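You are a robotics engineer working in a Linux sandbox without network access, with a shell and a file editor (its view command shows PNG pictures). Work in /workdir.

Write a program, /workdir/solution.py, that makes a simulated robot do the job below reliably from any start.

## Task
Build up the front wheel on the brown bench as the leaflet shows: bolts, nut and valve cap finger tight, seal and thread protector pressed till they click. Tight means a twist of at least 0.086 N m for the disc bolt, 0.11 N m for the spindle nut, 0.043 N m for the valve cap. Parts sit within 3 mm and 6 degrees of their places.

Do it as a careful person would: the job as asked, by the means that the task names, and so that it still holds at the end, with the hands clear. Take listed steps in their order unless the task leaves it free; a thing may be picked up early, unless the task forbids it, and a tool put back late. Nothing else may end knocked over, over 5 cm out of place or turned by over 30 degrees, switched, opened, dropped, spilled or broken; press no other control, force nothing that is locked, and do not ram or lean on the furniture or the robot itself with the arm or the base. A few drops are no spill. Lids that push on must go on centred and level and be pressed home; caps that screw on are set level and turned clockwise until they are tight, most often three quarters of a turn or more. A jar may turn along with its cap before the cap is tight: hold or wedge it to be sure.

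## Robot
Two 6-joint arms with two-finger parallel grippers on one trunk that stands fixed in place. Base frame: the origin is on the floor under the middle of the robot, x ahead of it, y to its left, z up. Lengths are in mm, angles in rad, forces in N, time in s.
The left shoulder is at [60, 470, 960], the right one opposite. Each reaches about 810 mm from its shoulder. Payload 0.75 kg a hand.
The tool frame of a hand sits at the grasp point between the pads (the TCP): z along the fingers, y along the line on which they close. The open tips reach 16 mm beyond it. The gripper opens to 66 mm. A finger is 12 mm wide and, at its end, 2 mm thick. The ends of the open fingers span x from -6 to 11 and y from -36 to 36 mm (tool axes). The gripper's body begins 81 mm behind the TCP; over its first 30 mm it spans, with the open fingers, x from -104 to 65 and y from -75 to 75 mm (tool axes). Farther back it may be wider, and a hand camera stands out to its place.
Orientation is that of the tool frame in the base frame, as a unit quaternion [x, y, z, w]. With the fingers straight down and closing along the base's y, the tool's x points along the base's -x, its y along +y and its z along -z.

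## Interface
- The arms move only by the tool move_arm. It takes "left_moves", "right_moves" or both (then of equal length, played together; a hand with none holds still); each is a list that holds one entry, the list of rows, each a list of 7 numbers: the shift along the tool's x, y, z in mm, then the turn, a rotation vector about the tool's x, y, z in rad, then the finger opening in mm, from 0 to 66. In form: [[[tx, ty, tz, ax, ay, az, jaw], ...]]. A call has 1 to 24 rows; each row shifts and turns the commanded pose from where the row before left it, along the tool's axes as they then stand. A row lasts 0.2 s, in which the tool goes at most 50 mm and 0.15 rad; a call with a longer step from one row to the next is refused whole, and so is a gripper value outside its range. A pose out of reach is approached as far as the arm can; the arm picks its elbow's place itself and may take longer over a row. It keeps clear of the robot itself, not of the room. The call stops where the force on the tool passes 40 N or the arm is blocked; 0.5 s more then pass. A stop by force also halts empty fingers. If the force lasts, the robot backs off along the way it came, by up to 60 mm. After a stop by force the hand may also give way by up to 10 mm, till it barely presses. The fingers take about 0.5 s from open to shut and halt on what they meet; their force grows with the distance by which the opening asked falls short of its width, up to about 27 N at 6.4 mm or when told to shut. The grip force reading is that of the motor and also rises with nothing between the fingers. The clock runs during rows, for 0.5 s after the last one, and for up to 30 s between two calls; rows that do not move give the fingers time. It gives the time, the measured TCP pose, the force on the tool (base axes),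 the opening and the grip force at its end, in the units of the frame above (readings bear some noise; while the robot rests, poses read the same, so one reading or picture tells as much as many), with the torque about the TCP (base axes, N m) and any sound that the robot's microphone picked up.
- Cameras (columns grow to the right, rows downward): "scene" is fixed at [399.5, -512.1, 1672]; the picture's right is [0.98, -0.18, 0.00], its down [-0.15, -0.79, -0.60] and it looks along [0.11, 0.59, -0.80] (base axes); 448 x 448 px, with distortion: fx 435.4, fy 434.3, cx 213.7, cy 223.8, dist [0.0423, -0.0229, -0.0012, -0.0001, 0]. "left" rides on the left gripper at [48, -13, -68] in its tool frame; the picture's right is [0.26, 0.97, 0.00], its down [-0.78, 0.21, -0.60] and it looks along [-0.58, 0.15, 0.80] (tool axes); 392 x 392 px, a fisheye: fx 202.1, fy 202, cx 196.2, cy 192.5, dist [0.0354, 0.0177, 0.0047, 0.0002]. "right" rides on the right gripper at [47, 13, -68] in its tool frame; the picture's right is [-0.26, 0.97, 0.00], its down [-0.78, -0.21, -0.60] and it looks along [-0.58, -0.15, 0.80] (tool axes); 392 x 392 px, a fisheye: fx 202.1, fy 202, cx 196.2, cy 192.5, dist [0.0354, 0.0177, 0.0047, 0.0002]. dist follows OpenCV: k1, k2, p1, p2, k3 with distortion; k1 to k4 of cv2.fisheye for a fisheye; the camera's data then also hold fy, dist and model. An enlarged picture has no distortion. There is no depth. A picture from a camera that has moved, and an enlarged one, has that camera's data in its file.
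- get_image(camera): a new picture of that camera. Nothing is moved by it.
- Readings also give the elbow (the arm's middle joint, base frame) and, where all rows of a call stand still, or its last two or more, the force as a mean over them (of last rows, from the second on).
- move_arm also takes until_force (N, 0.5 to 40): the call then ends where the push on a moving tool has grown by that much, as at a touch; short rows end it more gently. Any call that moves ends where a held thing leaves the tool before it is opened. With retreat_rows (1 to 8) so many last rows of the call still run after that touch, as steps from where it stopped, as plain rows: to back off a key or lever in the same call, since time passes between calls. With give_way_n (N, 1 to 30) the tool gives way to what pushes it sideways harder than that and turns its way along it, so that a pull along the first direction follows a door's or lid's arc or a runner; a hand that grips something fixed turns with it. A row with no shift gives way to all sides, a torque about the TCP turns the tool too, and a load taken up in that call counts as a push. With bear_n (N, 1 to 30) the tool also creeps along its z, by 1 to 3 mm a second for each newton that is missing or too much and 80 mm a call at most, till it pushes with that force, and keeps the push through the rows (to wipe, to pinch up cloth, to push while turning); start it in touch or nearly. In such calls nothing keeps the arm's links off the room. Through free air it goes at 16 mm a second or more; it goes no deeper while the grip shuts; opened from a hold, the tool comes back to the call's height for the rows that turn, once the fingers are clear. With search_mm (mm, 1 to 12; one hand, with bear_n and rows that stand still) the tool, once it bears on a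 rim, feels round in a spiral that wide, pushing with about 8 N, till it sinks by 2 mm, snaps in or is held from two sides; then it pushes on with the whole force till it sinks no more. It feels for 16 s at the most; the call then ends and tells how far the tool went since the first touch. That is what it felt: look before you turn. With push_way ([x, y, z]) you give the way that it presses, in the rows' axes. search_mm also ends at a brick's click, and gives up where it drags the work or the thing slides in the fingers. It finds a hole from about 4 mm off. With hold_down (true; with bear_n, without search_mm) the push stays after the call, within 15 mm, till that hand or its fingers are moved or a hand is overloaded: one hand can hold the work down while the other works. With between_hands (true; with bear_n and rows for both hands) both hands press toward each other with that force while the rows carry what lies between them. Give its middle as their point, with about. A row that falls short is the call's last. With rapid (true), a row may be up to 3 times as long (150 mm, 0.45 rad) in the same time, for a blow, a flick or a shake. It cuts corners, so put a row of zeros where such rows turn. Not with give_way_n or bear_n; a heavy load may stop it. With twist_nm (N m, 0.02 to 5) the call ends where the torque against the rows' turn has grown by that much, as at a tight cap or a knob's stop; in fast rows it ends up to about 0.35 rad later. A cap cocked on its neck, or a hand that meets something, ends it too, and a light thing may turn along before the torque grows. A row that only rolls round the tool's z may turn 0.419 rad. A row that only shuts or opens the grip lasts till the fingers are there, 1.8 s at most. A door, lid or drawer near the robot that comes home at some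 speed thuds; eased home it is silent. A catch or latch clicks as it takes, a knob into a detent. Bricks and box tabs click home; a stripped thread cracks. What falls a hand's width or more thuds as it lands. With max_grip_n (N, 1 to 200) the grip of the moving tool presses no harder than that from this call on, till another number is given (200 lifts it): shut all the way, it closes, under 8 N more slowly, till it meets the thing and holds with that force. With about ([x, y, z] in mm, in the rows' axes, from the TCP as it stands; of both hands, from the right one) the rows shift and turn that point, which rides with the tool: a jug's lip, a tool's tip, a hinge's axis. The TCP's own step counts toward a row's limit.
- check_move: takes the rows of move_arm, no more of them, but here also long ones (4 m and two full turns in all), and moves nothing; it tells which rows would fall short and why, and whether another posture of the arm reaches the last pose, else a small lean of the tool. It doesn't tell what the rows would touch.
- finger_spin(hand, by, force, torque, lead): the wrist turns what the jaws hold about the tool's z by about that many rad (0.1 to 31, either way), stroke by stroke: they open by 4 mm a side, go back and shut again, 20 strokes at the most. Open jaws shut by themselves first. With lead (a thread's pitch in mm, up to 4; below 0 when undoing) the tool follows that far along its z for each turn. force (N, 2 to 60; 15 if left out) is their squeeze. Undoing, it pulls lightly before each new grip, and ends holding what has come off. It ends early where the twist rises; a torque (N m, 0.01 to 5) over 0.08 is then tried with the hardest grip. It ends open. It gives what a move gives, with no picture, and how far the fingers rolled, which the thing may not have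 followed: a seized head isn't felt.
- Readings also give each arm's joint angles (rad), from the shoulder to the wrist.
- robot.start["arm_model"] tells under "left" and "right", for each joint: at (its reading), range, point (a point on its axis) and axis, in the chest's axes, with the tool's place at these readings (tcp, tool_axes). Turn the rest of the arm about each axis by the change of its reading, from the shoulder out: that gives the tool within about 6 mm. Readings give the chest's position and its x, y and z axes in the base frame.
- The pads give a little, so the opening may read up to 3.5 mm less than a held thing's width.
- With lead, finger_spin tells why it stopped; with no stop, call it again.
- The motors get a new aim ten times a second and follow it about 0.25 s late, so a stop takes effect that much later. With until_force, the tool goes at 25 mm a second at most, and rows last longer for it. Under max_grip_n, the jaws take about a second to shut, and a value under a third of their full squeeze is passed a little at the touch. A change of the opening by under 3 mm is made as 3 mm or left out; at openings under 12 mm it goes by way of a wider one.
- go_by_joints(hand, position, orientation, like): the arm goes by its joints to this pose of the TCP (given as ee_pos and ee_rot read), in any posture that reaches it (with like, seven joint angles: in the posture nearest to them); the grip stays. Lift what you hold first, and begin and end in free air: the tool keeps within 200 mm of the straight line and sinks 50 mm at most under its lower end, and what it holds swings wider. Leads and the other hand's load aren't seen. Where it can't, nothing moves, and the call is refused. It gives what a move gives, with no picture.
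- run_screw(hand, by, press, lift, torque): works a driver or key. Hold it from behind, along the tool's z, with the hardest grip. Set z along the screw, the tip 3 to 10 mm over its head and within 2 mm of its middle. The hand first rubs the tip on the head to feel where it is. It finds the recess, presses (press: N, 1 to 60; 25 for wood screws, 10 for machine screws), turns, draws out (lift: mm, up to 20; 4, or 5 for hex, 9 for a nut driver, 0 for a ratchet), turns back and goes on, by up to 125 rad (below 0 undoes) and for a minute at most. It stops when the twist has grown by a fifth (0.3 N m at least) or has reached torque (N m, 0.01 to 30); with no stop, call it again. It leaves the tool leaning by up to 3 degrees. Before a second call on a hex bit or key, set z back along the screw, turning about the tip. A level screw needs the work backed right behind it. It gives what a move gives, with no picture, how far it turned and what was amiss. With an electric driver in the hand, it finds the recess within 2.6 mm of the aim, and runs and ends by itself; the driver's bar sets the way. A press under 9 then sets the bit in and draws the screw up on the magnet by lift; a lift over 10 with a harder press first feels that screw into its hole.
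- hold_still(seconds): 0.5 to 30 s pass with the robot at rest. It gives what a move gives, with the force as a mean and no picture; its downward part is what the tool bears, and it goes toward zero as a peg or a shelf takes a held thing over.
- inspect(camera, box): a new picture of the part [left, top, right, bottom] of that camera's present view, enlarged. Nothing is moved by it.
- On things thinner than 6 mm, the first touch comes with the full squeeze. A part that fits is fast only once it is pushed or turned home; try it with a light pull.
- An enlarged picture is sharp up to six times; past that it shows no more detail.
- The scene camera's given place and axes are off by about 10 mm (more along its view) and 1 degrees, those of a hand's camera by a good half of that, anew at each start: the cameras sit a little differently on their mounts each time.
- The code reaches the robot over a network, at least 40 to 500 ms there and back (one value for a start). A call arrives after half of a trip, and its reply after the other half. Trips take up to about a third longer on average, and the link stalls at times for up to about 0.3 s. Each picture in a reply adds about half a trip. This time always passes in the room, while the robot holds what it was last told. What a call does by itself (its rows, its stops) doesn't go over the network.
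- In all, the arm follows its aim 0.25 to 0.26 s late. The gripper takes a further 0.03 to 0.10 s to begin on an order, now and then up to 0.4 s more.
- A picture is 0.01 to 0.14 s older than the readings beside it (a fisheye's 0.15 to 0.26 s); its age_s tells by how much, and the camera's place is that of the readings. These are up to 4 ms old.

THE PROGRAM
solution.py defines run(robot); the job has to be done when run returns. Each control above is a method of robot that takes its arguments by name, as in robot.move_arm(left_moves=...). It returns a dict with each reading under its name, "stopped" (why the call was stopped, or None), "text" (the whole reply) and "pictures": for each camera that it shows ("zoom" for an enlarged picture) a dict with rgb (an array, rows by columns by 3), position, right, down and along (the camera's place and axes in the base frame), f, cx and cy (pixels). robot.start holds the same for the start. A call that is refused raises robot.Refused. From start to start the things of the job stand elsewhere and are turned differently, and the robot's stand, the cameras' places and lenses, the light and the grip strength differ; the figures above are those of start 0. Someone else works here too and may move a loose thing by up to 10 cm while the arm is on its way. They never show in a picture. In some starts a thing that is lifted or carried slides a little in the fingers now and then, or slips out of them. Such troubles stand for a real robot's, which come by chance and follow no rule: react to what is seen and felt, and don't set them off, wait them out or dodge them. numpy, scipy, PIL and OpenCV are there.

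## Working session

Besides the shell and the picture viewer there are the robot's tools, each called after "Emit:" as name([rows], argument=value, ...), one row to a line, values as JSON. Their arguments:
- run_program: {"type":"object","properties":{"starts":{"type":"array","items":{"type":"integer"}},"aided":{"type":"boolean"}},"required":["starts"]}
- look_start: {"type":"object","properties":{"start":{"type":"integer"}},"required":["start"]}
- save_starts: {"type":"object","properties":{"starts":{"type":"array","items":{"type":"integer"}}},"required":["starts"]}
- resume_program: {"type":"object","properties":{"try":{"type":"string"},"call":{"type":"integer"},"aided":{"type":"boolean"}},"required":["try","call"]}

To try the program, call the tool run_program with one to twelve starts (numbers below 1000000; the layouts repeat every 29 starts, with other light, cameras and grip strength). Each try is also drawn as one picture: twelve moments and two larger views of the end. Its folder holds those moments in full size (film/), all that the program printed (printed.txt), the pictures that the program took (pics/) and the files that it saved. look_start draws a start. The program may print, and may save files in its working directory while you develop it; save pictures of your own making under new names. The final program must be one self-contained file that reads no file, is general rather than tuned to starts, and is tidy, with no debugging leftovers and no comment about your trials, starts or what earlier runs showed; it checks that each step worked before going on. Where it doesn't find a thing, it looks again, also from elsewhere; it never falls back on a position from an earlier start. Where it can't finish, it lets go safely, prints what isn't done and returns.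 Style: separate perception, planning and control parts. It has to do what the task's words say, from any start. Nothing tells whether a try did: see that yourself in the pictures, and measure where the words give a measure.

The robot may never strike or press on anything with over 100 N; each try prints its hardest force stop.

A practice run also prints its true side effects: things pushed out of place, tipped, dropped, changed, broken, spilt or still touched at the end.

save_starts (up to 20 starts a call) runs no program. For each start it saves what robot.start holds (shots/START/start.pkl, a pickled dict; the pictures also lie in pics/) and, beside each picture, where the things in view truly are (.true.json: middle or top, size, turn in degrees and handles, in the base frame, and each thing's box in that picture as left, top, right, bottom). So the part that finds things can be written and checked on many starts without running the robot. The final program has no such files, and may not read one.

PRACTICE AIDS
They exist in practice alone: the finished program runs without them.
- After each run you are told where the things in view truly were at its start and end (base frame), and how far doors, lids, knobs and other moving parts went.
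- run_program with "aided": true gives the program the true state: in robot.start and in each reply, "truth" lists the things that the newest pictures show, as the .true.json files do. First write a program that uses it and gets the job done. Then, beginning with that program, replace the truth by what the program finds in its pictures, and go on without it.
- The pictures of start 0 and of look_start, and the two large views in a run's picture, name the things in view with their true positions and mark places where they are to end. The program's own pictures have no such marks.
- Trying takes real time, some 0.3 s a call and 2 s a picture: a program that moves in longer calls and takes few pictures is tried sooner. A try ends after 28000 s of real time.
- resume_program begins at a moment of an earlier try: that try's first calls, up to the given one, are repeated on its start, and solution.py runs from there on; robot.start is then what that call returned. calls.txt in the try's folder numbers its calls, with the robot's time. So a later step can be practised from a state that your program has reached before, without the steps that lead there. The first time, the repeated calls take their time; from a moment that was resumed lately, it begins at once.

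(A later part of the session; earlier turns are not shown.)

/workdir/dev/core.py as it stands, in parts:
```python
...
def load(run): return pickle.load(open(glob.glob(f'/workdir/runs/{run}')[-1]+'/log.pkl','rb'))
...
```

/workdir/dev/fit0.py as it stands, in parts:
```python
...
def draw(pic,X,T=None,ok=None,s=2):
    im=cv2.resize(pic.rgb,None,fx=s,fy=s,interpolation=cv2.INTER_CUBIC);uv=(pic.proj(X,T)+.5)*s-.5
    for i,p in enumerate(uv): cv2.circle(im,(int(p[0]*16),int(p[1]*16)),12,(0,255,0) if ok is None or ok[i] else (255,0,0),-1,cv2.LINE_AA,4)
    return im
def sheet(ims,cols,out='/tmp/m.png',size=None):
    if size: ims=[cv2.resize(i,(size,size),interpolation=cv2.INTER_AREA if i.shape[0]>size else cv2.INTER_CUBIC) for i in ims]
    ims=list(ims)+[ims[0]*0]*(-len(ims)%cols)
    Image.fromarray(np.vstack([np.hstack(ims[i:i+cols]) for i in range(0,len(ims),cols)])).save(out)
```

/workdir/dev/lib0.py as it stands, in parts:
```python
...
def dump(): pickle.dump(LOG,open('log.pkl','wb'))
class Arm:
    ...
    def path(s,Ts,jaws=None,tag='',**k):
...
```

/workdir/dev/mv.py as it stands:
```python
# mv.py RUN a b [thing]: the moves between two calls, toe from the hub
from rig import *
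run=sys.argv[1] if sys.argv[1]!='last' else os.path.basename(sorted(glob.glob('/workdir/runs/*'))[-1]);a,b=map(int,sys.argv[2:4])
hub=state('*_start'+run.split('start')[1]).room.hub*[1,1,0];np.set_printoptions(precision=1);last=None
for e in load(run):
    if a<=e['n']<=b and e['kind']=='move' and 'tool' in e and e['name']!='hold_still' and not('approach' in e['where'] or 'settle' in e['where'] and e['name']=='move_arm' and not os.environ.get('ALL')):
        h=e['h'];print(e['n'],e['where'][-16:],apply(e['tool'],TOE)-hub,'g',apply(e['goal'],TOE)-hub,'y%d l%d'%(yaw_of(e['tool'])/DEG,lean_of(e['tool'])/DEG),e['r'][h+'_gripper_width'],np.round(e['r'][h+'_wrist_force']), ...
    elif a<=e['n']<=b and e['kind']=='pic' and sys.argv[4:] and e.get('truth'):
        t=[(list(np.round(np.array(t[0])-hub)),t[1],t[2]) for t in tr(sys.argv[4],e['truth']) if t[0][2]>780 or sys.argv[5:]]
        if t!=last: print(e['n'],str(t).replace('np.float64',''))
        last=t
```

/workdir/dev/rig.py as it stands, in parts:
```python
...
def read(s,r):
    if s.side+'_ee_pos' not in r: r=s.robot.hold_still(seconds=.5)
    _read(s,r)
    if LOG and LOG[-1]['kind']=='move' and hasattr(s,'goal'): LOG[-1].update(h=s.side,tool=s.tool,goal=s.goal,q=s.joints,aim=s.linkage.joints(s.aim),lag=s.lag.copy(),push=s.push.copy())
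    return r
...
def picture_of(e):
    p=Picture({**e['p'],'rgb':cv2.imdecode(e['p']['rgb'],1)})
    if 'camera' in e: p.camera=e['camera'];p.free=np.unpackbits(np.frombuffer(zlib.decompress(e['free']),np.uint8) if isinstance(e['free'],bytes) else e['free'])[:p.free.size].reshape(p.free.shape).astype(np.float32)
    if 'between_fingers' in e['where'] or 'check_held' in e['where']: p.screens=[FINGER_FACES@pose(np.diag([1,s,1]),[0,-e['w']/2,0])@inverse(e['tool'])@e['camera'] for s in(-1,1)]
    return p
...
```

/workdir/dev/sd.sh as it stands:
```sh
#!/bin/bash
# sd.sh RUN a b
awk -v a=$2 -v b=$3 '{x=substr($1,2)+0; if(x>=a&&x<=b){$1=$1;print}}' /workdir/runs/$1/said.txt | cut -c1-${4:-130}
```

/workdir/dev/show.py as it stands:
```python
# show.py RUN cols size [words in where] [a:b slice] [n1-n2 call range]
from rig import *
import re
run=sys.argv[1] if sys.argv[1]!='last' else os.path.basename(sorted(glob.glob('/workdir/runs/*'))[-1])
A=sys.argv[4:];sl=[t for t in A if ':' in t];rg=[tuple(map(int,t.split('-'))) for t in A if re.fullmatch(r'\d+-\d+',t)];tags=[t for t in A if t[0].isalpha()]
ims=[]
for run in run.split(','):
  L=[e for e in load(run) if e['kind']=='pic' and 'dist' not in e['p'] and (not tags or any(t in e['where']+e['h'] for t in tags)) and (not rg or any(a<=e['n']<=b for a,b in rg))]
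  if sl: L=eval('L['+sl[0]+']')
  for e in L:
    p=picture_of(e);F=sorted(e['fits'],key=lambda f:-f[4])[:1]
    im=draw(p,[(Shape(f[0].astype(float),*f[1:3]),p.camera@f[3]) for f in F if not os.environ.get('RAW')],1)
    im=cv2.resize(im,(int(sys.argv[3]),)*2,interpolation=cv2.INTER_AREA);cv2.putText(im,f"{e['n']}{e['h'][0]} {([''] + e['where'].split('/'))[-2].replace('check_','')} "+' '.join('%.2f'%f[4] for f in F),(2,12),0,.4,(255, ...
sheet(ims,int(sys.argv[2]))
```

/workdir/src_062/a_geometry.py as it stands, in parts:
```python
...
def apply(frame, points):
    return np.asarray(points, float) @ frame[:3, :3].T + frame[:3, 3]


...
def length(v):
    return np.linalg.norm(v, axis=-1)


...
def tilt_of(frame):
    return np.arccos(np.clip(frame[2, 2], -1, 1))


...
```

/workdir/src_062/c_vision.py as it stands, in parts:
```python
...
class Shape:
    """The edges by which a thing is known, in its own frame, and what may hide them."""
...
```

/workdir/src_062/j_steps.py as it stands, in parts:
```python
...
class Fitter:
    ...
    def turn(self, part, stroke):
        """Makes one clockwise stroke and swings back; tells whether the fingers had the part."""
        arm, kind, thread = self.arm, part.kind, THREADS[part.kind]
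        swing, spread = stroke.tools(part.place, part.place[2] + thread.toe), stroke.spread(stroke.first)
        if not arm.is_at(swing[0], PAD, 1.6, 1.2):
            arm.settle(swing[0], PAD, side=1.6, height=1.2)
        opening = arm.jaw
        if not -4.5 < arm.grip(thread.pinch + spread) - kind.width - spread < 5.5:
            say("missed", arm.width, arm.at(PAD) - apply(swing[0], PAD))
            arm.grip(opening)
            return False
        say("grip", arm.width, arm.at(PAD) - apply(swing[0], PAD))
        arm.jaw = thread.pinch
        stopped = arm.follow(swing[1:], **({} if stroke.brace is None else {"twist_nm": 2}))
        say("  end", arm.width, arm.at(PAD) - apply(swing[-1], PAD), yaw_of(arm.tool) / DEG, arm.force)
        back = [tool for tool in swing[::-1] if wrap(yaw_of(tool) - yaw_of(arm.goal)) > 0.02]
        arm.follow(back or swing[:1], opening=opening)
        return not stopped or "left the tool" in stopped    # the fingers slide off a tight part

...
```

```bash
cd /workdir/dev; ./sd.sh 062_start39 2400 2600 150 | grep -v glance | head -70; for s in 39 31 40 44 55 50 32 46 30 54 45 37; do echo "== $s"; grep -h "plan \|over \|down " ../runs/062_start$s/said.txt | cut -c1-100; done
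```

```text
[2400 3398s] try [ 0. 0. -0.] [ 0.89 -1.53 3.29] -3.29
[2403 3401s] try [-0.68 0.31 -0. ] [-0.38 -1.29 2.92] -2.92
[2406 3404s] try [ 0.42 -0.97 -0. ] [ 0.95 -1.53 3.16] -3.16
[2409 3407s] try [ 0.43 1.23 -0. ] [ 0.99 -0.38 3.09] -3.09
[2412 3409s] hold spindle nut 17.90 [ 7.27 -0.43 6.37 -0.14 0.37 1.85]
[2429 3424s] try [-1.32 -0.71 -0. ] [-4.11 -6.11 -9.53] 9.53
[2432 3426s] hold spindle nut 17.90 [-0.47 0.32 -0.99 2.73 -1.81 1.31]
[2432 3426s] in [ -4.22 -6.36 -13.26] 13.26
[2435 3431s] stroke 45.00 2.69 -51.31 None
[2439 3437s] height spindle nut 896.00 [ 1.58 -0.06 895.16] 21.61 0.56 1.00 [(868.0, -57.0)]
[2445 3443s] grip 15.20 [ 0.65 -1.88 0.16]
[2446 3445s] end 14.80 [ 1.09 -0.15 0.47] -51.16 [-24.8 7.2 -0.4]
[2448 3448s] grip 14.80 [-0.05 0.1 0.09]
[2449 3450s] end 14.80 [ 0.6 1.37 -0.43] -51.10 [-22.2 6.2 -0.5]
[2451 3454s] grip 14.80 [ 0.16 -0.11 1.18]
[2452 3456s] end 14.80 [ 0.78 -0.12 0.85] -51.10 [-22.4 6.1 -0.8]
[2454 3459s] grip 14.80 [ 0.86 -0.18 0.78]
[2455 3461s] end 14.80 [0.8 1. 0.14] -51.11 [-22.6 6.5 0.3]
[2457 3464s] grip 14.80 [ 0.74 -0.57 -0.65]
[2458 3466s] end 14.80 [ 0.98 0.88 -0.28] -51.15 [-22.7 6. -0.3]
[2460 3470s] grip 14.80 [ 0.63 -0.89 0.82]
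[2461 3472s] end 14.80 [1.09 0.9 0.51] -51.45 [-23. 4.9 0.4]
[2467 3479s] grip 14.80 [ 1.7 -0.91 0.52]
[2468 3481s] end 14.80 [ 1.08 1.06 -1.39] -51.21 [-22.1 6.3 0.3]
[2472 3485s] height spindle nut 896.21 [ 0.11 -0.04 896.13] 19.34 0.52 1.00 [(868.0, -57.0)]
[2476 3490s] grip 14.80 [ 1.46 -0.16 0.5 ]
[2477 3492s] end 14.80 [ 0.87 1.15 -1.3 ] -51.35 [-22.2 5.9 -0.5]
[2483 3499s] grip 14.80 [ 0.06 -1.2 0.62]
[2484 3501s] end 14.80 [-0.06 0.28 -1.73] -51.35 [-23.5 6.1 0.3]
[2488 3506s] grip 14.80 [-0.21 -1.77 0.29]
[2489 3508s] end 14.80 [-0.33 2.31 -1.53] -51.09 [-22.9 5.3 -0.3]
[2493 3513s] grip 14.80 [-0.37 -2.12 -0.66]
[2494 3515s] end 14.80 [-0.17 2.66 -1.95] -51.17 [-21.3 5.8 -0.8]
[2498 3521s] grip 15.20 [-0.84 -2.13 -0.45]
[2499 3523s] end 14.80 [-0.26 2.13 -1.15] -51.26 [-23.6 6.4 -0.4]
[2507 3531s] grip 14.80 [ 1.3 -1.43 0.14]
[2508 3533s] end 14.80 [ 0.32 1.59 -1.58] -51.28 [-22. 5.9 -0.4]
[2512 3538s] grip 15.20 [ 1.52 -2.13 0.53]
[2513 3540s] end 14.80 [ 0.26 1.7 -0.77] -51.14 [-22.5 6.3 0.1]
[2517 3545s] height spindle nut 890.93 [ -0.94 -0.35 891.68] 19.07 0.47 1.00 [(868.0, -57.0)]
[2521 3549s] grip 15.20 [ 0.35 -2.24 0.21]
[2522 3551s] end 14.80 [-0.1 0.36 -0.4 ] -51.18 [-22.9 6.2 -0.1]
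[2524 3555s] grip 14.80 [-0.84 0.33 0.16]
[2525 3557s] end 14.80 [ 0.11 0.46 -1.32] -51.22 [-22.9 6.4 0.6]
[2531 3563s] grip 15.20 [ 0.48 -2.09 0.69]
[2532 3565s] end 14.80 [ 0.64 1.72 -1.42] -51.30 [-22.2 6.4 0.1]
[2536 3570s] grip 14.80 [ 0.66 -0.75 0.38]
[2537 3572s] end 14.80 [-0.34 2. 0.09] -50.92 [-22.7 6.1 0.5]
[2541 3577s] grip 14.80 [ 0.04 -1.09 0.17]
[2542 3579s] end 14.80 [ 0.62 1.55 -1.35] -51.51 [-23. 5.8 0. ]
[2546 3584s] grip 14.80 [ 0.07 -0.28 0.3 ]
[2547 3586s] end 14.80 [ 0.02 0.7 -0.37] -51.13 [-23.3 6. -1.3]
[2551 3591s] grip 14.80 [ 0.27 -0.43 0.46]
[2552 3593s] end 14.80 [ 0.15 1.92 -1.05] -51.11 [-22.2 6.1 0.5]
[2556 3598s] height spindle nut 892.49 [ -0.43 -0. 892.79] 19.65 0.47 1.00 [(868.0, -57.0)]
[2560 3603s] grip 14.80 [0.56 0.1 0.61]
[2561 3605s] end 14.80 [ 0.23 1.89 -1.47] -51.30 [-22.7 5.3 -0.9]
[2565 3610s] grip 14.80 [-0.54 -2.08 -0.4 ]
[2566 3612s] end 14.80 [ 0.15 1.91 -1.18] -51.11 [-22. 6.5 0.8]
[2568 3616s] grip 14.80 [-0.28 -1.54 0. ]
[2569 3618s] end 14.80 [ 0.45 1.45 -0.6 ] -50.98 [-22. 5.9 1.2]
[2571 3621s] grip 14.80 [ 0.05 -0.96 0.22]
[2572 3623s] end 14.80 [-0.2 2.24 -0.92] -51.28 [-22.2 6.1 -0.2]
[2576 3628s] grip 14.80 [-0.03 -0.48 -0.29]
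[2577 3630s] end 14.80 [-0.01 0.74 -1.53] -51.28 [-22.8 6.1 -0.5]
[2581 3636s] grip 14.80 [ 0.15 -0.59 0.18]
[2582 3637s] end 14.80 [ 0.04 1.6 -0.93] -51.16 [-21.9 5.3 -0.4]
[2588 3644s] grip 14.80 [ 0.66 -1.55 0.64]
[2589 3646s] end 14.80 [ 0.75 -0.25 -0.25] -51.12 [-23.2 6.2 0.7]
[2593 3651s] height spindle nut 892.90 [ 1.1 -0.02 892.11] 24.13 0.48 1.00 [(868.0, -57.0)]
== 39
[545 631s] plan (158, -1, 45, 22, array([-5.66,  5.66,  0.  ]), np.float64(1.1))
[581 677s] over 25.10 [-0.54 -0.6   2.1 ] 
[589 685s] down 25.50 [2.58 0.05 6.62]
[620 730s] plan (158, -1, 45, 22, array([-5.66,  5.66,  0.  ]), np.float64(4.3))
[653 775s] over 25.10 [ -8.69 -11.73 -14.21] 
[660 782s] down 25.10 [-0.28  1.44 -6.5 ]
== 31
[499 679s] plan (158, -1, 15, 18, array([ 0., 10.,  0.]), np.float64(0.7))
== 40
[613 702s] plan (158, 1, 20, 14, array([-4.24, -4.24,  0.  ]), np.float64(0.8))
[659 767s] plan (68, -1, 20, 14, array([2.3 , 5.54, 0.  ]), np.float64(0.8))
[688 808s] over 23.00 [ 2.66  8.56 -0.64] 
[696 816s] down 23.00 [-2.    0.99 -5.54]
== 44
[603 780s] plan (158, -1, 30, 10, array([0.77, 1.85, 0.  ]), np.float64(0.9))
[618 810s] over 24.20 [-1.05 -1.36  1.84] 
[622 816s] down 24.20 [-1.75  0.96 -5.03]
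== 55
[557 880s] plan (158, -1, 10, 10, array([1.53, 3.7 , 0.  ]), np.float64(0.7))
[594 950s] plan (158, 1, 10, 10, array([-1.53, -3.7 ,  0.  ]), np.float64(0.9))
[608 982s] over 23.40 [-1.18 -0.32  1.89] 
[613 990s] down 23.00 [-1.16  0.19 -4.44]
== 50
[538 823s] plan (158, -1, 10, 10, array([1.53, 3.7 , 0.  ]), np.float64(0.6))
[552 856s] over 24.20 [-1.25 -1.01  1.42] 
[556 863s] down 24.20 [-2.53 -0.15 -4.07]
== 32
[611 774s] plan (158, -1, 45, 22, array([-1.53,  3.7 ,  0.  ]), np.float64(1.1))
[643 824s] over 25.40 [-0.37 -2.02  2.89] 
[648 830s] down 25.40 [ 0.16  2.63 -4.69]
== 46
[647 910s] plan (158, -1, 45, 22, array([-1.53,  3.7 ,  0.  ]), np.float64(1.2))
== 30
[573 708s] plan (158, -1, 10, 10, array([1.53, 3.7 , 0.  ]), np.float64(0.7))
[589 738s] over 23.90 [ 0.4  -0.01  0.93] 
[593 743s] down 23.90 [-0.61  0.79 -2.92]
== 54
[518 741s] plan (158, -1, 10, 10, array([1.53, 3.7 , 0.  ]), np.float64(0.7))
[531 768s] over 24.10 [-1.73  0.11  2.83] 
[535 773s] down 24.10 [-1.42  0.49 -4.37]
== 45
[762 1008s] plan (158, -1, 35, 14, array([1.53, 3.7 , 0.  ]), np.float64(1.0))
[775 1039s] over 24.70 [-0.61 -3.    4.48] 
[788 1054s] down 24.70 [ 1.31 -0.79  0.  ]
== 37
[732 968s] plan (158, -1, 10, 10, array([1.53, 3.7 , 0.  ]), np.float64(0.7))
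[745 993s] over 24.20 [-1.67 -2.1   3.11] 
[750 999s] down 24.20 [-1.13  0.79 -5.96]
```

```bash
cd /workdir/dev; cat > nutlog.py <<'EOF'
from rig import *
import re
B=sys.argv[1];what=sys.argv[2]
for r in sorted(glob.glob(f'/workdir/runs/{B}_*')):
    T=open(r+'/said.txt').read().split('\n');on=False;out=[]
    for l in T:
        if 'fetched' in l:
            on=what in l
            if on: out.append('\n  lean '+l.split()[-1])
        if not on: continue
        nums=re.findall(r'-?\d+\.?\d*',l.split('] ',1)[-1])
        if '] stroke' in l and 'arc' not in ' '.join(out).split('lean')[-1]: out.append('arc %.0f%s'%(float(nums[1])-float(nums[2]),'' if 'None' in l else 'B'))
        if '] height' in l: out.append('|%.1f'%(float(nums[0])%100))
        if '  end' in l:
            d=np.hypot(float(nums[1]),float(nums[2]));out.append('.' if d<3 else '%d'%d)
        if '>>' in l: out.append('F' if 'force' in l else 'L' if 'left the tool' in l else 'T' if 'turn' in l else '')
        if 'missed' in l: out.append('m')
        if 'TROUBLE' in l: out.append('!!');on=False
    print(r[-7:],' '.join(out).replace(' .','.'))
EOF
python3 nutlog.py 062 nut; python3 nutlog.py 062 cap
```

```text
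start30 
  lean 10.15 arc 120 |94.5... |93.2... |92.2... |91.2... |90.1... |88.5... |87.7 F 8 F 10 F 9 F 9 !!
start31 
start32 
  lean 44.99 arc 72 |93.5..... |92.4..... |91.5..... |90.2..... |89.1..... |88.1..... |87.1..... |86.1. L. L. L. L. |86.1 L. L. L. L. L. |86.1
start37 
  lean 4.86 arc 120 |94.0... |92.8... |91.6... |90.3... |88.8... |87.9... |86.9. F 8 F 9 10 F L 12 F 7. |86.8. F L 13 !!
start39 
  lean 45.00 arc 54 |96.0....... |96.2....... |90.9....... |92.5....... |92.9 !!
start40 
  lean 25.04 arc 108 |94.5.... |92.6.... |91.2.... |89.2.... |87.8.. L 7 7 |86.8
start44 
  lean 35.20 arc 102 |93.9.... |92.6.... |90.8.... |88.6.... |87.3.. L 3 L. |86.5
start45 
  lean 40.01 arc 90 |94.4.... |92.9.... |91.8.... |90.6.... |89.6.... |87.9.... |86.7 L. L. L. L 3 |86.9. L 4 L. L 3 |86.9
start46 
start50 
  lean 20.13 arc 120 |94.1... |92.9... |91.9... |90.2... |88.8... |87.9... |86.7.. L. |86.3. L 5 L. |86.7
start54 
  lean 9.93 arc 120 |93.4... |92.1... |90.9... |89.6... |88.6... |87.6... |85.9 F 8 F L 13 F 9. F 8 F 8 !!
start55 
  lean 5.05 arc 120 |94.8... |94.0... |92.0... |90.8... |89.5... |88.3... |87.0 F 8 L. 10 F 9 F 9 F 9 F 9 !!
start30 
start31 
start32 
  lean 10.15 arc 150 |71.3... |70.1... |69.6
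start37 
start39 
start40 
  lean 5.07 arc 150 |71.2... |70.8... |69.6... |69.0... |69.2... |68.8
start44 
  lean 10.16 arc 150 |71.0... |69.5... |69.0
start45 
  lean 4.97 arc 150 |71.1... |70.6... |69.5... |69.0... |69.0... |68.9
start46 
start50 
  lean 5.07 arc 150 |71.6... |70.5... |69.5... |69.1... |69.4
start54 
  lean 4.76 arc 150 |71.2... |70.4... |69.6... |69.0. 3. |68.7... |68.9
start55 
```

```bash
cd /workdir/dev; ./sd.sh 062_start39 2368 2399 150 | grep -v glance; python3 show.py 062_start39 4 280 check_held 2380-2435;  python3 mv.py 062_start39 2388 2434 nut | cut -c1-200
```

```text
[2370 3361s] wheel [-0.27 -0.28 0. ] -0.03 0.80
[2389 3382s] took spindle nut 17.90
[2390 3385s] fetched spindle nut 45.00
[2393 3391s] hold spindle nut 17.90 [ 5.14 0.07 4.05 -1.71 11.4 2.54]
2388 etch/take/settle [-281.8 -107.2  742.1] g [-282.2 -107.   741.8] y16 l45 30.8 [-6. 10.  6.]  
2389 /fetch/take/grip [-281.1 -109.3  741.9] g [-282.2 -107.   741.8] y17 l45 17.9 [-5. 12.  5.]  
2390 fetch/fetch/take [-284.1 -102.7  822.1] g [-285.6 -103.7  821. ] y17 l45 17.9 [  6. -10.  -7.]  
2391 ead/start/travel [  0.1   1.5 923.1] g [  0.4  -0.2 926.3] y-24 l44 17.9 [ 3. -1.  5.]  
2393 [([(2.0), (2.0), (924.0)], -114.0, 2)]
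2396 art/enter/settle [ -2.9   2.  912.7] g [ -3.9   1.8 911.3] y-24 l56 17.9 [-15.   7.   1.]  
2398 art/enter/settle [ -3.7   1.6 911.1] g [ -3.9   1.8 911.3] y-24 l56 17.9 [-13.   8.   2.]  
2399 read/start/enter [ -7.2   3.3 911. ] g [ -3.9   1.8 911.3] y-24 l56 17.9 [15. -7. -3.]  
2400 read/start/enter [ -3.    0.2 910.6] g [ -3.9   1.8 904.3] y-24 l57 17.9 [-15.   7.   4.]  
2401 start/enter/move [ -4.4   1.4 913. ] g [ -3.9   1.8 912.3] y-24 l56 17.9 [ 6. -1. -8.]  
2402 read/start/enter [ -7.4   2.7 910.8] g [ -3.9   1.8 912.3] y-24 l56 17.9 [19. -9. -2.]  
2403 read/start/enter [ -4.3   0.5 910.2] g [ -4.6   2.1 904.3] y-24 l56 17.9 [-15.   8.   5.]  
2404 start/enter/move [ -5.    1.6 912.2] g [ -4.6   2.1 912.3] y-24 l56 17.9 [ 4. -1. -8.]  
2405 read/start/enter [ -6.    2.3 910.7] g [ -4.6   2.1 912.3] y-24 l56 17.9 [ 19. -11.  -1.]  
2406 read/start/enter [ -2.9   0.3 910.5] g [ -3.5   0.8 904.3] y-24 l57 17.9 [-15.   7.   5.]  
2407 start/enter/move [ -3.8   1.1 912.3] g [ -3.5   0.8 912.3] y-24 l56 17.9 [12. -5. -5.]  
2408 read/start/enter [ -7.7   3.8 910.4] g [ -3.5   0.8 912.3] y-24 l56 17.9 [11. -6. -4.]  
2409 read/start/enter [ -2.9   1.4 910.4] g [ -3.5   3.  904.3] y-24 l57 17.9 [-14.   7.   5.]  
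2410 start/enter/move [ -3.2   1.  913.6] g [ -3.5   3.  912.3] y-24 l56 17.9 [10. -4. -6.]  
2412 [([(-2.0), (1.0), (917.0)], -114.0, 14)]
2415 art/enter/settle [ -9.8   4.8 909.6] g [-10.4   4.9 904.9] y-24 l57 17.9 [-14.   8.   5.]  
2417 art/enter/settle [ -9.7   5.1 909.5] g [-10.4   4.9 904.9] y-24 l57 17.9 [-18.  11.   8.]  
2419 art/enter/settle [ -9.5   5.  909.4] g [-10.4   4.9 904.9] y-24 l57 17.9 [-21.  11.   9.]  
2421 art/enter/settle [ -9.1   5.5 908.8] g [-10.4   4.9 904.9] y-23 l57 17.9 [-22.  12.  12.]  
2423 art/enter/settle [-12.9   7.3 891.6] g [-10.4   4.9 904.9] y-24 l55 17.9 [-19.  11.   5.]  
2425 art/enter/settle [ -9.6   7.3 906.8] g [-10.4   4.9 904.9] y-24 l56 18.2 [-28.  13.   7.]  
2427 art/enter/settle [-10.8   5.5 904.2] g [-10.4   4.9 904.9] y-24 l56 17.9 [-26.  13.   8.]  
2428 read/start/enter [-14.7   8.  895.6] g [-10.4   4.9 904.9] y-24 l55 17.9 [ 19. -11.  -5.]  
2429 read/start/enter [-14.5  -1.2 891.4] g [-11.7   4.2 897.9] y-24 l56 17.9 [-13.   8.   2.]  
2430 enter/shift/move [-14.3  -1.9 888.7] g [-11.7   4.2 894.9] y-24 l56 17.9 [-8.  3.  4.]  
2432 [([(-16.0), (0.0), (894.0)], -115.0, 6)]
2433 hread/lower/move [-11.6   1.3 884.4] g [-10.4   4.2 885.1] y-25 l54 17.9 [-21.   8.   6.]  
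2434 read/let_go/grip [-11.6   1.3 884.5] g [-10.4   4.2 885.1] y-25 l54 28.1 [0. 0. 0.]  
```

View /tmp/m.png

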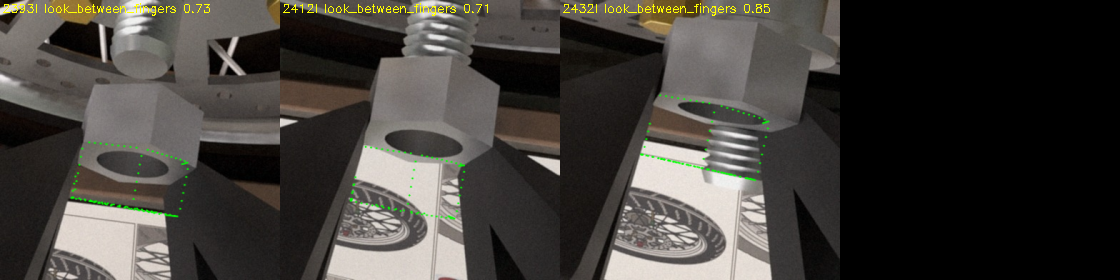

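```bash
cd /workdir/dev; python3 - <<'EOF'
from rig import *
import re
from collections import Counter
C=Counter();IN={}
for r in sorted(glob.glob('/workdir/runs/062_*')):
    for l in open(r+'/said.txt'):
        if '] hold' in l:
            k=' '.join(l.split()[3:5]) if 'washer' not in l else 'washer';C[k]+=1
            if 'None' in l: print(r[-2:],l.strip());continue
            v=np.array(re.findall(r'-?\d+\.\d*',l.split('[')[-1]),float)
            if length(v[:3])>2.5 or length(v[3:5])>5: print(r[-2:],' '.join(l.split()))
        if '] in ' in l:
            v=np.array(re.findall(r'-?\d+\.\d*',l.split('[')[-1]),float);IN.setdefault(k,[]).append((round(float(length(v[:2])),1),round(float(v[3]))))
print(C)
for k in IN: print(k,sorted(IN[k])[-9:])
EOF
```

```text
30 [394 453s] hold ball bearing 35.50 [-0.75 -0.2 0.61 -1.61 7.51 0.08]
30 [760 936s] hold disc bolt 10.80 [ 2.55 -1.28 0.52 0.81 -5.41 -0.1 ]
30 [774 949s] hold disc bolt 10.80 [-4.23 1.05 -0.88 -0.34 10.82 -0.6 ]
30 [1215 1543s] hold disc bolt 10.80 [-0.44 -0.84 -4.54 0.22 0.51 1.81]
30 [1229 1556s] hold disc bolt 10.80 [ 1.41 0.38 3.56 0.38 -4.54 -0.71]
30 [1241 1567s] hold disc bolt 10.80 [-2.64 0.1 -0.39 -0.8 7.04 -1.24]
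30 [1271 1598s] hold disc bolt 10.80 [ 2.85 -0.53 0.39 -0.66 -11.75 1.64]
30 [1686 2320s] hold disc bolt 10.80 [-1.44 -0.06 -2.14 0.32 1.05 -0.2 ]
30 [1916 2715s] hold washer 23.80 [ 0.23 -0.25 -3.33 -0.43 -0.75 -0. ]
32 [587 743s] hold dust seal 34.40 [-0.46 0.21 -3.23 0.24 0.72 -0.46]
32 [824 1055s] hold disc bolt 10.80 [-3.78 1.34 -0.98 -0.55 14.25 1.2 ]
32 [1090 1637s] hold disc bolt 10.80 [-0.14 -0.26 -3.4 0.06 -0.51 0.28]
32 [1103 1650s] hold disc bolt 10.80 [ 0.02 0.22 2.7 0.06 1.17 -0.33]
32 [2183 3319s] hold short collar 19.50 [ 1.67 -0.15 1.82 0.21 -9.29 0.05]
32 [2672 4152s] hold thread protector 18.00 [-0.12 -0.36 1.21 -0.24 5.21 0.01]
37 [1904 2954s] hold washer 23.80 [-0.37 -0.08 2. -0.27 11.33 0.07]
39 [371 397s] hold ball bearing 35.00 [-1.8 -0.57 -3.22 -0.38 0.84 0.01]
39 [492 570s] hold dust seal 30.80 [-0.79 -0.41 7.25 -1.73 13.74 0.66]
39 [2329 3320s] hold washer 24.70 [ 2.2 0. 1.62 -1.07 19.97 0.19]
39 [2348 3337s] hold washer 24.70 None
39 [2359 3348s] hold washer 24.70 [ 5.97 0.02 -1.46 -1.05 1.53 0. ]
39 [2393 3391s] hold spindle nut 17.90 [ 5.14 0.07 4.05 -1.71 11.4 2.54]
39 [2412 3409s] hold spindle nut 17.90 [ 7.27 -0.43 6.37 -0.14 0.37 1.85]
40 [586 672s] hold dust seal 34.90 None
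40 [838 965s] hold disc bolt 10.80 [ 0.23 -0.12 -3.87 -0.22 -2.1 2.78]
40 [1840 2734s] hold short collar 19.40 [-0.07 -0.51 -2.69 -0.53 -0.67 -0. ]
44 [427 532s] hold ball bearing 35.70 [-0.88 0.5 1.42 0.09 5.59 -0.02]
44 [776 1014s] hold disc bolt 10.90 [-0.43 -0.26 -3.97 0.29 1.05 1.88]
44 [792 1030s] hold disc bolt 10.90 None
44 [1906 3144s] hold spindle nut 17.90 [ 0.02 -0.6 -2.52 -0.09 -4.39 -0.31]
44 [1917 3155s] hold spindle nut 17.90 [-1.97 -0.19 2.51 -0.22 4.56 0.59]
45 [497 617s] hold distance tube 17.80 [-4.04 -0.48 -1.75 -0.13 4.18 0. ]
45 [508 630s] hold distance tube 17.50 [-0.05 -0.04 2.71 0.05 -1.67 0. ]
50 [1146 1960s] hold disc bolt 10.90 [-2.51 0.1 -0.46 0.08 3.86 0.03]
50 [1661 2955s] hold spindle nut 18.10 [-1.43 0.16 2.03 -0.17 5.16 -0.31]
54 [1650 2804s] hold short collar 20.00 [ 0.61 0.24 -2.58 0.8 -1.87 -0. ]
55 [386 590s] hold ball bearing 35.80 [-1.02 -0.21 -2.31 0.06 0.49 -0. ]
55 [396 602s] hold ball bearing 35.80 [-0.82 0.16 2.71 -0.42 3.46 0.01]
Counter({'disc bolt': 139, 'distance tube': 39, 'ball bearing': 35, 'dust seal': 31, 'spindle nut': 29, 'short collar': 28, 'washer': 24, 'valve cap': 16, 'thread protector': 13})
distance tube [(0.8, 9), (0.9, 10), (0.9, 11), (1.1, 9), (1.1, 10), (1.1, 14), (1.8, 0), (1.9, 11), (2.1, 10)]
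ball bearing [(0.3, 7), (0.4, 6), (0.4, 9), (0.5, 6), (0.5, 7), (0.6, 6), (0.6, 7), (0.6, 7), (0.7, 8)]
dust seal [(1.0, 11), (1.1, 12), (1.1, 12), (1.3, 10), (1.7, 15), (2.2, 12), (2.3, 14), (2.7, 11), (2.7, 13)]
disc bolt [(2.7, 6), (3.1, 3), (3.1, 4), (3.2, 4), (3.2, 6), (3.2, 8), (3.5, 4), (4.0, 3), (4.5, 3)]
short collar [(0.3, 9), (0.4, 11), (0.4, 11), (0.5, 9), (0.5, 10), (0.6, 7), (0.6, 10), (0.7, 8), (0.8, 6)]
washer [(0.2, 9), (0.3, 9), (0.6, 9), (0.7, 8), (0.7, 10), (1.0, 12), (1.5, 3), (1.6, 7), (8.9, 6)]
spindle nut [(0.2, 4), (0.3, 8), (0.4, 8), (0.5, 8), (1.0, 5), (1.0, 7), (2.0, 6), (2.1, 4), (7.6, 13)]
valve cap [(0.1, 4), (0.1, 6), (0.3, 4), (0.4, 1), (0.4, 5), (1.0, 2), (1.1, 3), (1.2, 4), (1.3, 1)]
thread protector [(0.2, 7), (0.6, 7), (0.9, 3), (0.9, 4), (1.0, 4), (1.1, 3), (1.5, 2)]
```

```bash
cd /workdir/dev; cat > held.py <<'EOF'
from rig import *
def cases(B='062'):
    f=f'/tmp/held{B}.pkl'
    if os.path.exists(f): return pickle.load(open(f,'rb'))
    out=[]
    for r in sorted(glob.glob(f'/workdir/runs/{B}_*')):
        K={int(l.split()[0][1:]):[k for k in KINDS if k in l.split(' [')[0]][0] for l in open(r+'/said.txt') if '] hold' in l}
        for e in load(os.path.basename(r)):
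            if e['kind']=='pic' and 'hold' in e and e['n'] in K: e['k']=K[e['n']];e['run']=r.split('start')[-1];out.append(e)
    pickle.dump(out,open(f,'wb'));return out
def shape_of(e):
    f=e['fits'][-1];return Shape(f[0].astype(float),*f[1:3])
def pic(e,pose_=None,txt='',size=200):
    p=picture_of(e);f=e['fits'][-1]
    im=cv2.resize(draw(p,[(shape_of(e),p.camera@f[3] if pose_ is None else pose_)],1),(size,size),interpolation=cv2.INTER_AREA)
    cv2.putText(im,f"{e['run']}:{e['n']} {txt or '%.2f'%f[4]}",(2,12),0,.42,(255,255,0));return im
def truth_of(e):
    k=KINDS[e['k']];m=apply(e['tool']@e['hold'],k.height/2*UP)
    T=[t for t in e['truth'] or [] if t['name'].endswith(e['k'])]
    t=min(T,key=lambda t:length(t['centre']-m),default=None)
    return t if t and length(t['centre']-m)<25 else None
EOF
python3 - <<'EOF'
from held import *
C=cases();W={'30':[760,774,1215,1229,1271,1916],'32':[587,824,1090,2183],'37':[1904],'39':[371,492,2329,2348,2359],'40':[586,838],'44':[776,792,1906],'45':[497],'50':[1661],'55':[386]}
ims=[]
for e in C:
    if e['n'] in W.get(e['run'],[]):
        t=truth_of(e);k=KINDS[e['k']];P_=e['camera']@e['fits'][-1][3]
        ims.append(pic(e));print(e['run'],e['n'],e['k'],t and ((apply(P_,k.height/2*UP)-t['centre']).round(1),(apply(e['tool']@e['hold'],k.height/2*UP)-t['centre']).round(1),round(tilt_of(P_)/DEG),t['tilt']))
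sheet(ims,6)
EOF
```

```text
30 760 bolt (array([-0.7, -3.2, -5.3]), array([-4.6, -0.3, -0.4]), 5, 0)
30 774 bolt (array([-6.5,  0.5,  2.9]), array([-3.7, -3.3, -0.8]), 10, 11)
30 1215 bolt (array([-2.2, -4.6, -4.8]), array([-3.9, -2.1,  0.1]), 1, 1)
30 1229 bolt (array([-6.1, -0.5,  1. ]), array([-5.4, -1.9, -4.4]), 5, 0)
30 1271 bolt (array([-3.6, -2.3, -2. ]), array([-5. ,  0.1, -0. ]), 8, 5)
30 1916 washer (array([-4.4, -0.7, -0.4]), array([-4.3, -0.5,  2.7]), 1, 1)
32 587 seal (array([ 1.2, -0. , -0.1]), array([ 2. , -0.4, -0.8]), 1, 1)
32 824 bolt (array([-3.1,  5.9,  0.2]), array([ 3.2, -1. , -0.8]), 14, 0)
32 1090 bolt (array([ 5.2, -1.9, -2.1]), array([ 3.2, -0.8, -0.6]), 0, 1)
32 2183 collar (array([2.1, 0.8, 0.3]), array([ 2.3,  0.9, -1.4]), 9, 4)
37 1904 washer (array([ 0.9,  3.6, -0.3]), array([ 0.9,  3.6, -2.6]), 11, 11)
39 371 bearing (array([-3.9, -0.5, -0.8]), array([-4.1, -0.3,  0.2]), 1, 1)
39 492 seal (array([-4.6,  0.7,  5.4]), array([-7.4,  1.3, -1.1]), 14, 0)
39 2329 washer (array([ 1. , -1.7,  3.4]), array([-1.7, -0.7,  0.7]), 20, 1)
39 2348 washer (array([-0.1, -1. ,  2. ]), array([-0.2, -1. ,  1.9]), 1, 27)
39 2359 washer (array([ 5.3, -4.6,  0.7]), array([-0.2, -2.2,  2.2]), 2, 16)
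40 586 seal (array([-2.9, 11.6,  2.1]), array([-3.3, 11.1, -0.3]), 0, 1)
40 838 bolt (array([-1.2, 10. , -1. ]), array([-2.2, 10.8,  2.8]), 2, 2)
44 776 bolt (array([ 0.6, -1.2, -1.4]), array([-0.2, -0.5, -0.3]), 1, 0)
44 792 bolt (array([-0.8, -0.1, -4. ]), array([-0.9, -0.1, -4.2]), 0, 0)
44 1906 nut (array([-0.5,  2.7,  0. ]), array([-0.2,  2.8,  1.6]), 4, 3)
45 497 tube (array([-2.7,  5.2, -1.3]), array([-1.2,  5. , -1.1]), 5, 1)
50 1661 nut (array([ 3. , -2.8,  0.8]), array([ 3.9, -3.3, -1.2]), 5, 5)
55 386 bearing (array([ 1.9, -3. , -0.4]), array([ 2.8, -3.3, -0.8]), 1, 0)
```

View /tmp/m.png

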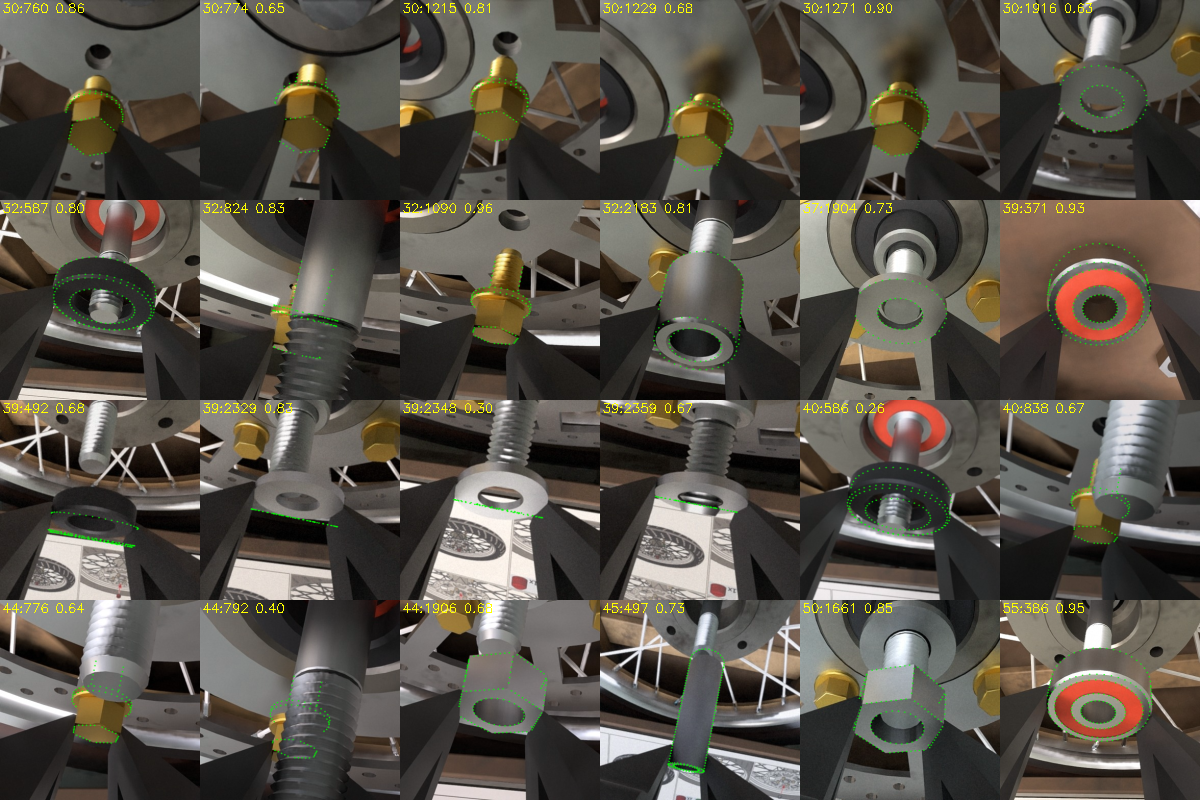

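```bash
cd /workdir/dev; grep -h ">>" ../runs/062_*/said.txt | grep -v "force on\|left the tool" | cut -d' ' -f5- | sed 's/[0-9.]\+/N/g' | cut -c1-110 | sort | uniq -c; cat > yaws.py <<'EOF'
from rig import *
for r in sorted(glob.glob(f'/workdir/runs/{sys.argv[1]}_*')):
    seq=[]
    for e in load(os.path.basename(r)):
        if e['kind']=='pic' and 'gauge' in e['where'] and e['truth']:
            k=e['where'].split('fit_')[1].split('/')[0];T=[t for t in e['truth'] if t['name'].endswith(k) and length(t['centre'][:2]-e['at'][:2])<20]
            if not seq or seq[-1][0]!=k or length(seq[-1][1][:2]-e['at'][:2])>20: seq.append((k,e['at'],[]))
            seq[-1][2].append('%d'%T[0]['yaw'] if T else '?')
    print(r[-2:],' | '.join(f'{k[0]}{len(y)}:'+' '.join(y[-4:]) for k,_,y in seq))
EOF
python3 yaws.py 062; python3 nutlog.py 062 bolt | cut -c1-200 | sed 's/ L/L/g; s/\.\.\.\.*/~/g' | head -60
```

```text
     18 None snap
      1 stopped in row N (left hand): the torque grew by the amount asked; the commanded 
30 b10:74 -106 -109 -112 | b8:-125 179 176 175 | b9:-134 -132 -139 -140 | b9:-150 -150 -170 -171 | n13:119 119 119 119
31 
32 b6:71 -49 -168 -61 | b10:127 -100 -102 -104 | b9:167 -94 -96 -97 | b8:103 45 -92 -94 | n10:-96 -36 -60 -60 | c3:-159 120 36
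37 b9:-79 -50 -51 -53 | b9:-72 -73 -92 -94 | b9:-14 -13 -20 -21 | b9:-24 -23 -29 -30 | n16:-176 -176 -176 -176
39 b6:72 -47 -168 -46 | b9:15 15 -35 -36 | b10:-94 -29 -31 -32 | b8:-14 94 92 91 | n35:? ? ? ?
40 b10:-50 -53 -54 -54 | b8:101 42 -63 -65 | b9:-19 -18 -29 -31 | b9:-25 -24 -32 -33 | n6:9 -111 130 -117 | c6:85 -110 -110 -110
44 b8:132 -119 -119 -120 | b8:63 -57 -127 -130 | b6:48 -74 166 -87 | b9:-21 -20 -29 -30 | n6:77 -42 -164 -52 | c3:-105 167 76
45 b6:72 -47 -168 -46 | b9:129 155 -40 -43 | b8:105 64 -31 -33 | b9:-85 -81 -86 -87 | n9:-13 12 3 3 | c6:81 -120 -120 -120
46 
50 b9:-146 11 10 8 | b9:-74 -72 -78 -79 | b9:-15 -14 -20 -21 | b9:-19 -19 -82 -83 | n9:-112 -108 -111 -111 | c5:114 29 -164 -164
54 b9:-19 9 7 6 | b9:-13 -12 -18 -19 | b9:-15 -15 -32 -33 | b9:-87 -83 -88 -89 | n16:-176 -176 -176 -176 | c6:36 -159 -159 -159
55 b9:-141 -108 -111 -113 | b9:-13 -12 -20 -21 | b9:45 45 -16 -17 | b9:36 37 32 31 | n13:-116 -116 -116 -116
start30 
  lean 15.31 arc 39 |61.7~ |60.4~ |59.4~ |58.5~ |57.4~ |56.0~ |54.8~ |54.0~ |54.0~ |54.0 
  lean 25.32 arc 84 |61.5~ |60.2~ |58.8~ |57.1~ |55.5~ |54.0~ |54.1~ |54.1 
  lean 10.38 arc 120 |61.8~ |60.7~ |59.5~ |58.1~ |56.6~ |55.8~ |54.8~ |54.5~ |54.0 
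  lean 20.34 arc 120 |61.7~ |60.9~ |59.5~ |58.2~ |57.1~ |55.6~ |54.3~ |54.6~ |54.3
start31 
start32 
  lean 55.06 arc 48B |61.3~ |59.6~ |58.2~ |56.4~ |54.7~ 3~ |53.8 
  lean 44.77 arc 36 |61.3~ |59.9~ |59.0~ |58.2~ |57.0~ |55.4~ |54.5~ |53.8~ |53.6~ |53.7 
  lean 39.99 arc 78 |61.5~ |60.2~ |58.9~ |57.7~ |56.1~ |55.1~ |54.3~ |54.3~ |54.3 
  lean 34.96 arc 96 |61.6~ |60.5~ |59.2~ |57.4~ |55.9~ |54.4~ |54.1~ |54.1
start37 
  lean 10.30 arc 66 |61.4~ |60.4~ |59.0~ |58.0~ |56.7~ |55.2~ |54.3~ |53.9~ |54.5 
  lean 5.40 arc 120 |61.6~ |60.7~ |59.4~ |58.1~ |57.0~ |56.0~ |54.5 3 4 3 |54.3 3 4 4 |54.3 
  lean 5.65 arc 120 |62.0~ |61.3~ |60.2~ |59.0~ |57.6~ |56.5~ |55.2~ |55.3~ |55.2 
  lean 5.51 arc 120 |61.9~ |60.8~ |59.5~ |57.9~ |56.9~ |55.6~ |54.4~ |54.4~ |54.4
start39 
  lean 55.12 arc 48B |61.8~ |60.4~ |58.6~ |57.0~ |55.2~ |54.4 
  lean 50.31 arc 30 |61.1~ |60.2~ |58.9~ |57.8~ |56.3~ |55.2~ |53.9~ |53.8~ |53.8 
  lean 50.39 arc 84 |61.6~ |60.5~ |59.2~ |58.4~ |57.7~ |56.3~ |55.4~ |54.0~ |53.9~ |54.3 
  lean 50.37 arc 102 |61.3~ |59.8~ |58.3~ |56.5~ |54.9~ |54.3~ |54.2~ |54.1
start40 
  lean 45.12 arc 48B |61.8 4~ 3 3 4. |60.7 3.. 3 3 3 3 4 |58.8. 3 3 3~ |56.9 3.. 3 3. 3. |55.6 5 3 3 3 T 26 16 17 17 17 |57.5 m m !! 
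  lean 40.40 arc 57 |62.1~ |60.9~ |59.5~ |58.2~ |56.5~ |55.2~ |54.9~ |54.8 
  lean 40.38 arc 120 |62.0~ |60.8~ |59.8~ |58.2~ |57.2~ |55.5~ |54.4~ |54.5~ |54.6 
  lean 15.40 arc 120 |61.8~ |60.4~ |59.3~ |57.8~ |56.7~ |55.4~ |54.2~ |54.4~ |54.2
start44 
  lean 40.25 arc 48B |61.6~ 3 3 3 |60.3.. 3 3. 3 4 3 |58.6 3 3 3 3 3~ |56.8.. 3 3 3 3. 3 |55.1.. 3~ |54.5~ |54.3~ |54.4 
  lean 35.00 arc 42 |62.1~ |60.8~ |59.1~ |57.6~ |56.4~ |54.8~ |54.4~ 3. |54.3 
  lean 34.92 arc 108 |62.4~ |60.7~ |58.4~ |56.9~ |55.4~ |54.5 
  lean 25.33 arc 120 |62.1~ |61.3~ |59.9~ |58.2~ |57.3~ |55.9~ |54.9~ |55.0~ |55.0
start45 
  lean 40.37 arc 48B |61.9~ |60.5 3~ |58.6~ |57.0~ |55.2~ 3~ |54.4 
  lean 35.19 arc 33 |62.1~ |61.1~ |59.7~ |58.9~ |57.5~ |56.1~ |54.8~ |54.6~ |54.3 
  lean 35.55 arc 96 |62.0~ |60.6~ |59.0~ |57.7~ |56.3~ |54.9. 3.. |54.6~ |54.8 
  lean 35.02 arc 120 |61.7~ |60.5~ |59.2~ |58.4~ |57.1~ |55.2~ |54.3~ |54.3 3.. |54.6
start46 
start50 
  lean 5.25 arc 81 |62.1~ |60.6~ |59.4~ |57.5~ |56.7~ |55.5~ |54.5~ |54.6~ |54.7 
  lean 5.69 arc 120 |62.8~ |61.2~ |59.7~ |58.5~ |56.6~ |55.2~ |54.2..L 12 |54.7~ |54.6 
  lean 5.28 arc 120 |61.5~ |60.2~ |58.5~ |57.5 F~ |56.2~ |55.5~ |53.7~ |53.8~ |53.6 
  lean 5.40 arc 120 |61.6~ |60.8~ |59.1~ |58.2~ |56.8~ |55.9~ |54.3~ |54.3~ |54.8
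start54 
  lean 10.90 arc 66 |60.8~ |59.5~ |58.2~ |57.1~ |55.8~ |54.6~ |53.9~ |53.8~ |53.9 
  lean 5.04 arc 120 |61.3~ |59.9~ |58.5~ |57.3~ |55.9~ |54.9~ |53.4~ |53.6~ |53.6 
  lean 5.77 arc 120 |60.5~ |59.7~ |58.9~ |57.1~ |56.0~ |54.6~ |53.5~ |54.1~ |53.4 
  lean 10.50 arc 120 |60.9~ |59.9~ |58.9~ |57.3~ |55.7~ |55.0~ |53.7~ |53.2..L 4 |53.6
start55 
  lean 10.23 arc 66 |62.1~ |60.5~ |59.4~ |58.3~ |56.7~ |55.3~ |54.5~ |54.3~ |54.5 
  lean 5.20 arc 120 |62.3~ |60.6~ |59.5~ |58.2~ |57.2~ |55.8~ |54.9~ |54.7~ |54.3 
  lean 5.32 arc 120 |61.9~ |60.8~ |59.8~ |58.1~ |57.0~ |55.9~ |54.7~ |54.2~ |54.5 
  lean 5.33 arc 120 |62.0~ |60.6~ |59.2~ |57.8~ |56.8~ |55.5~ |54.2~ |54.0~ |54.2
```

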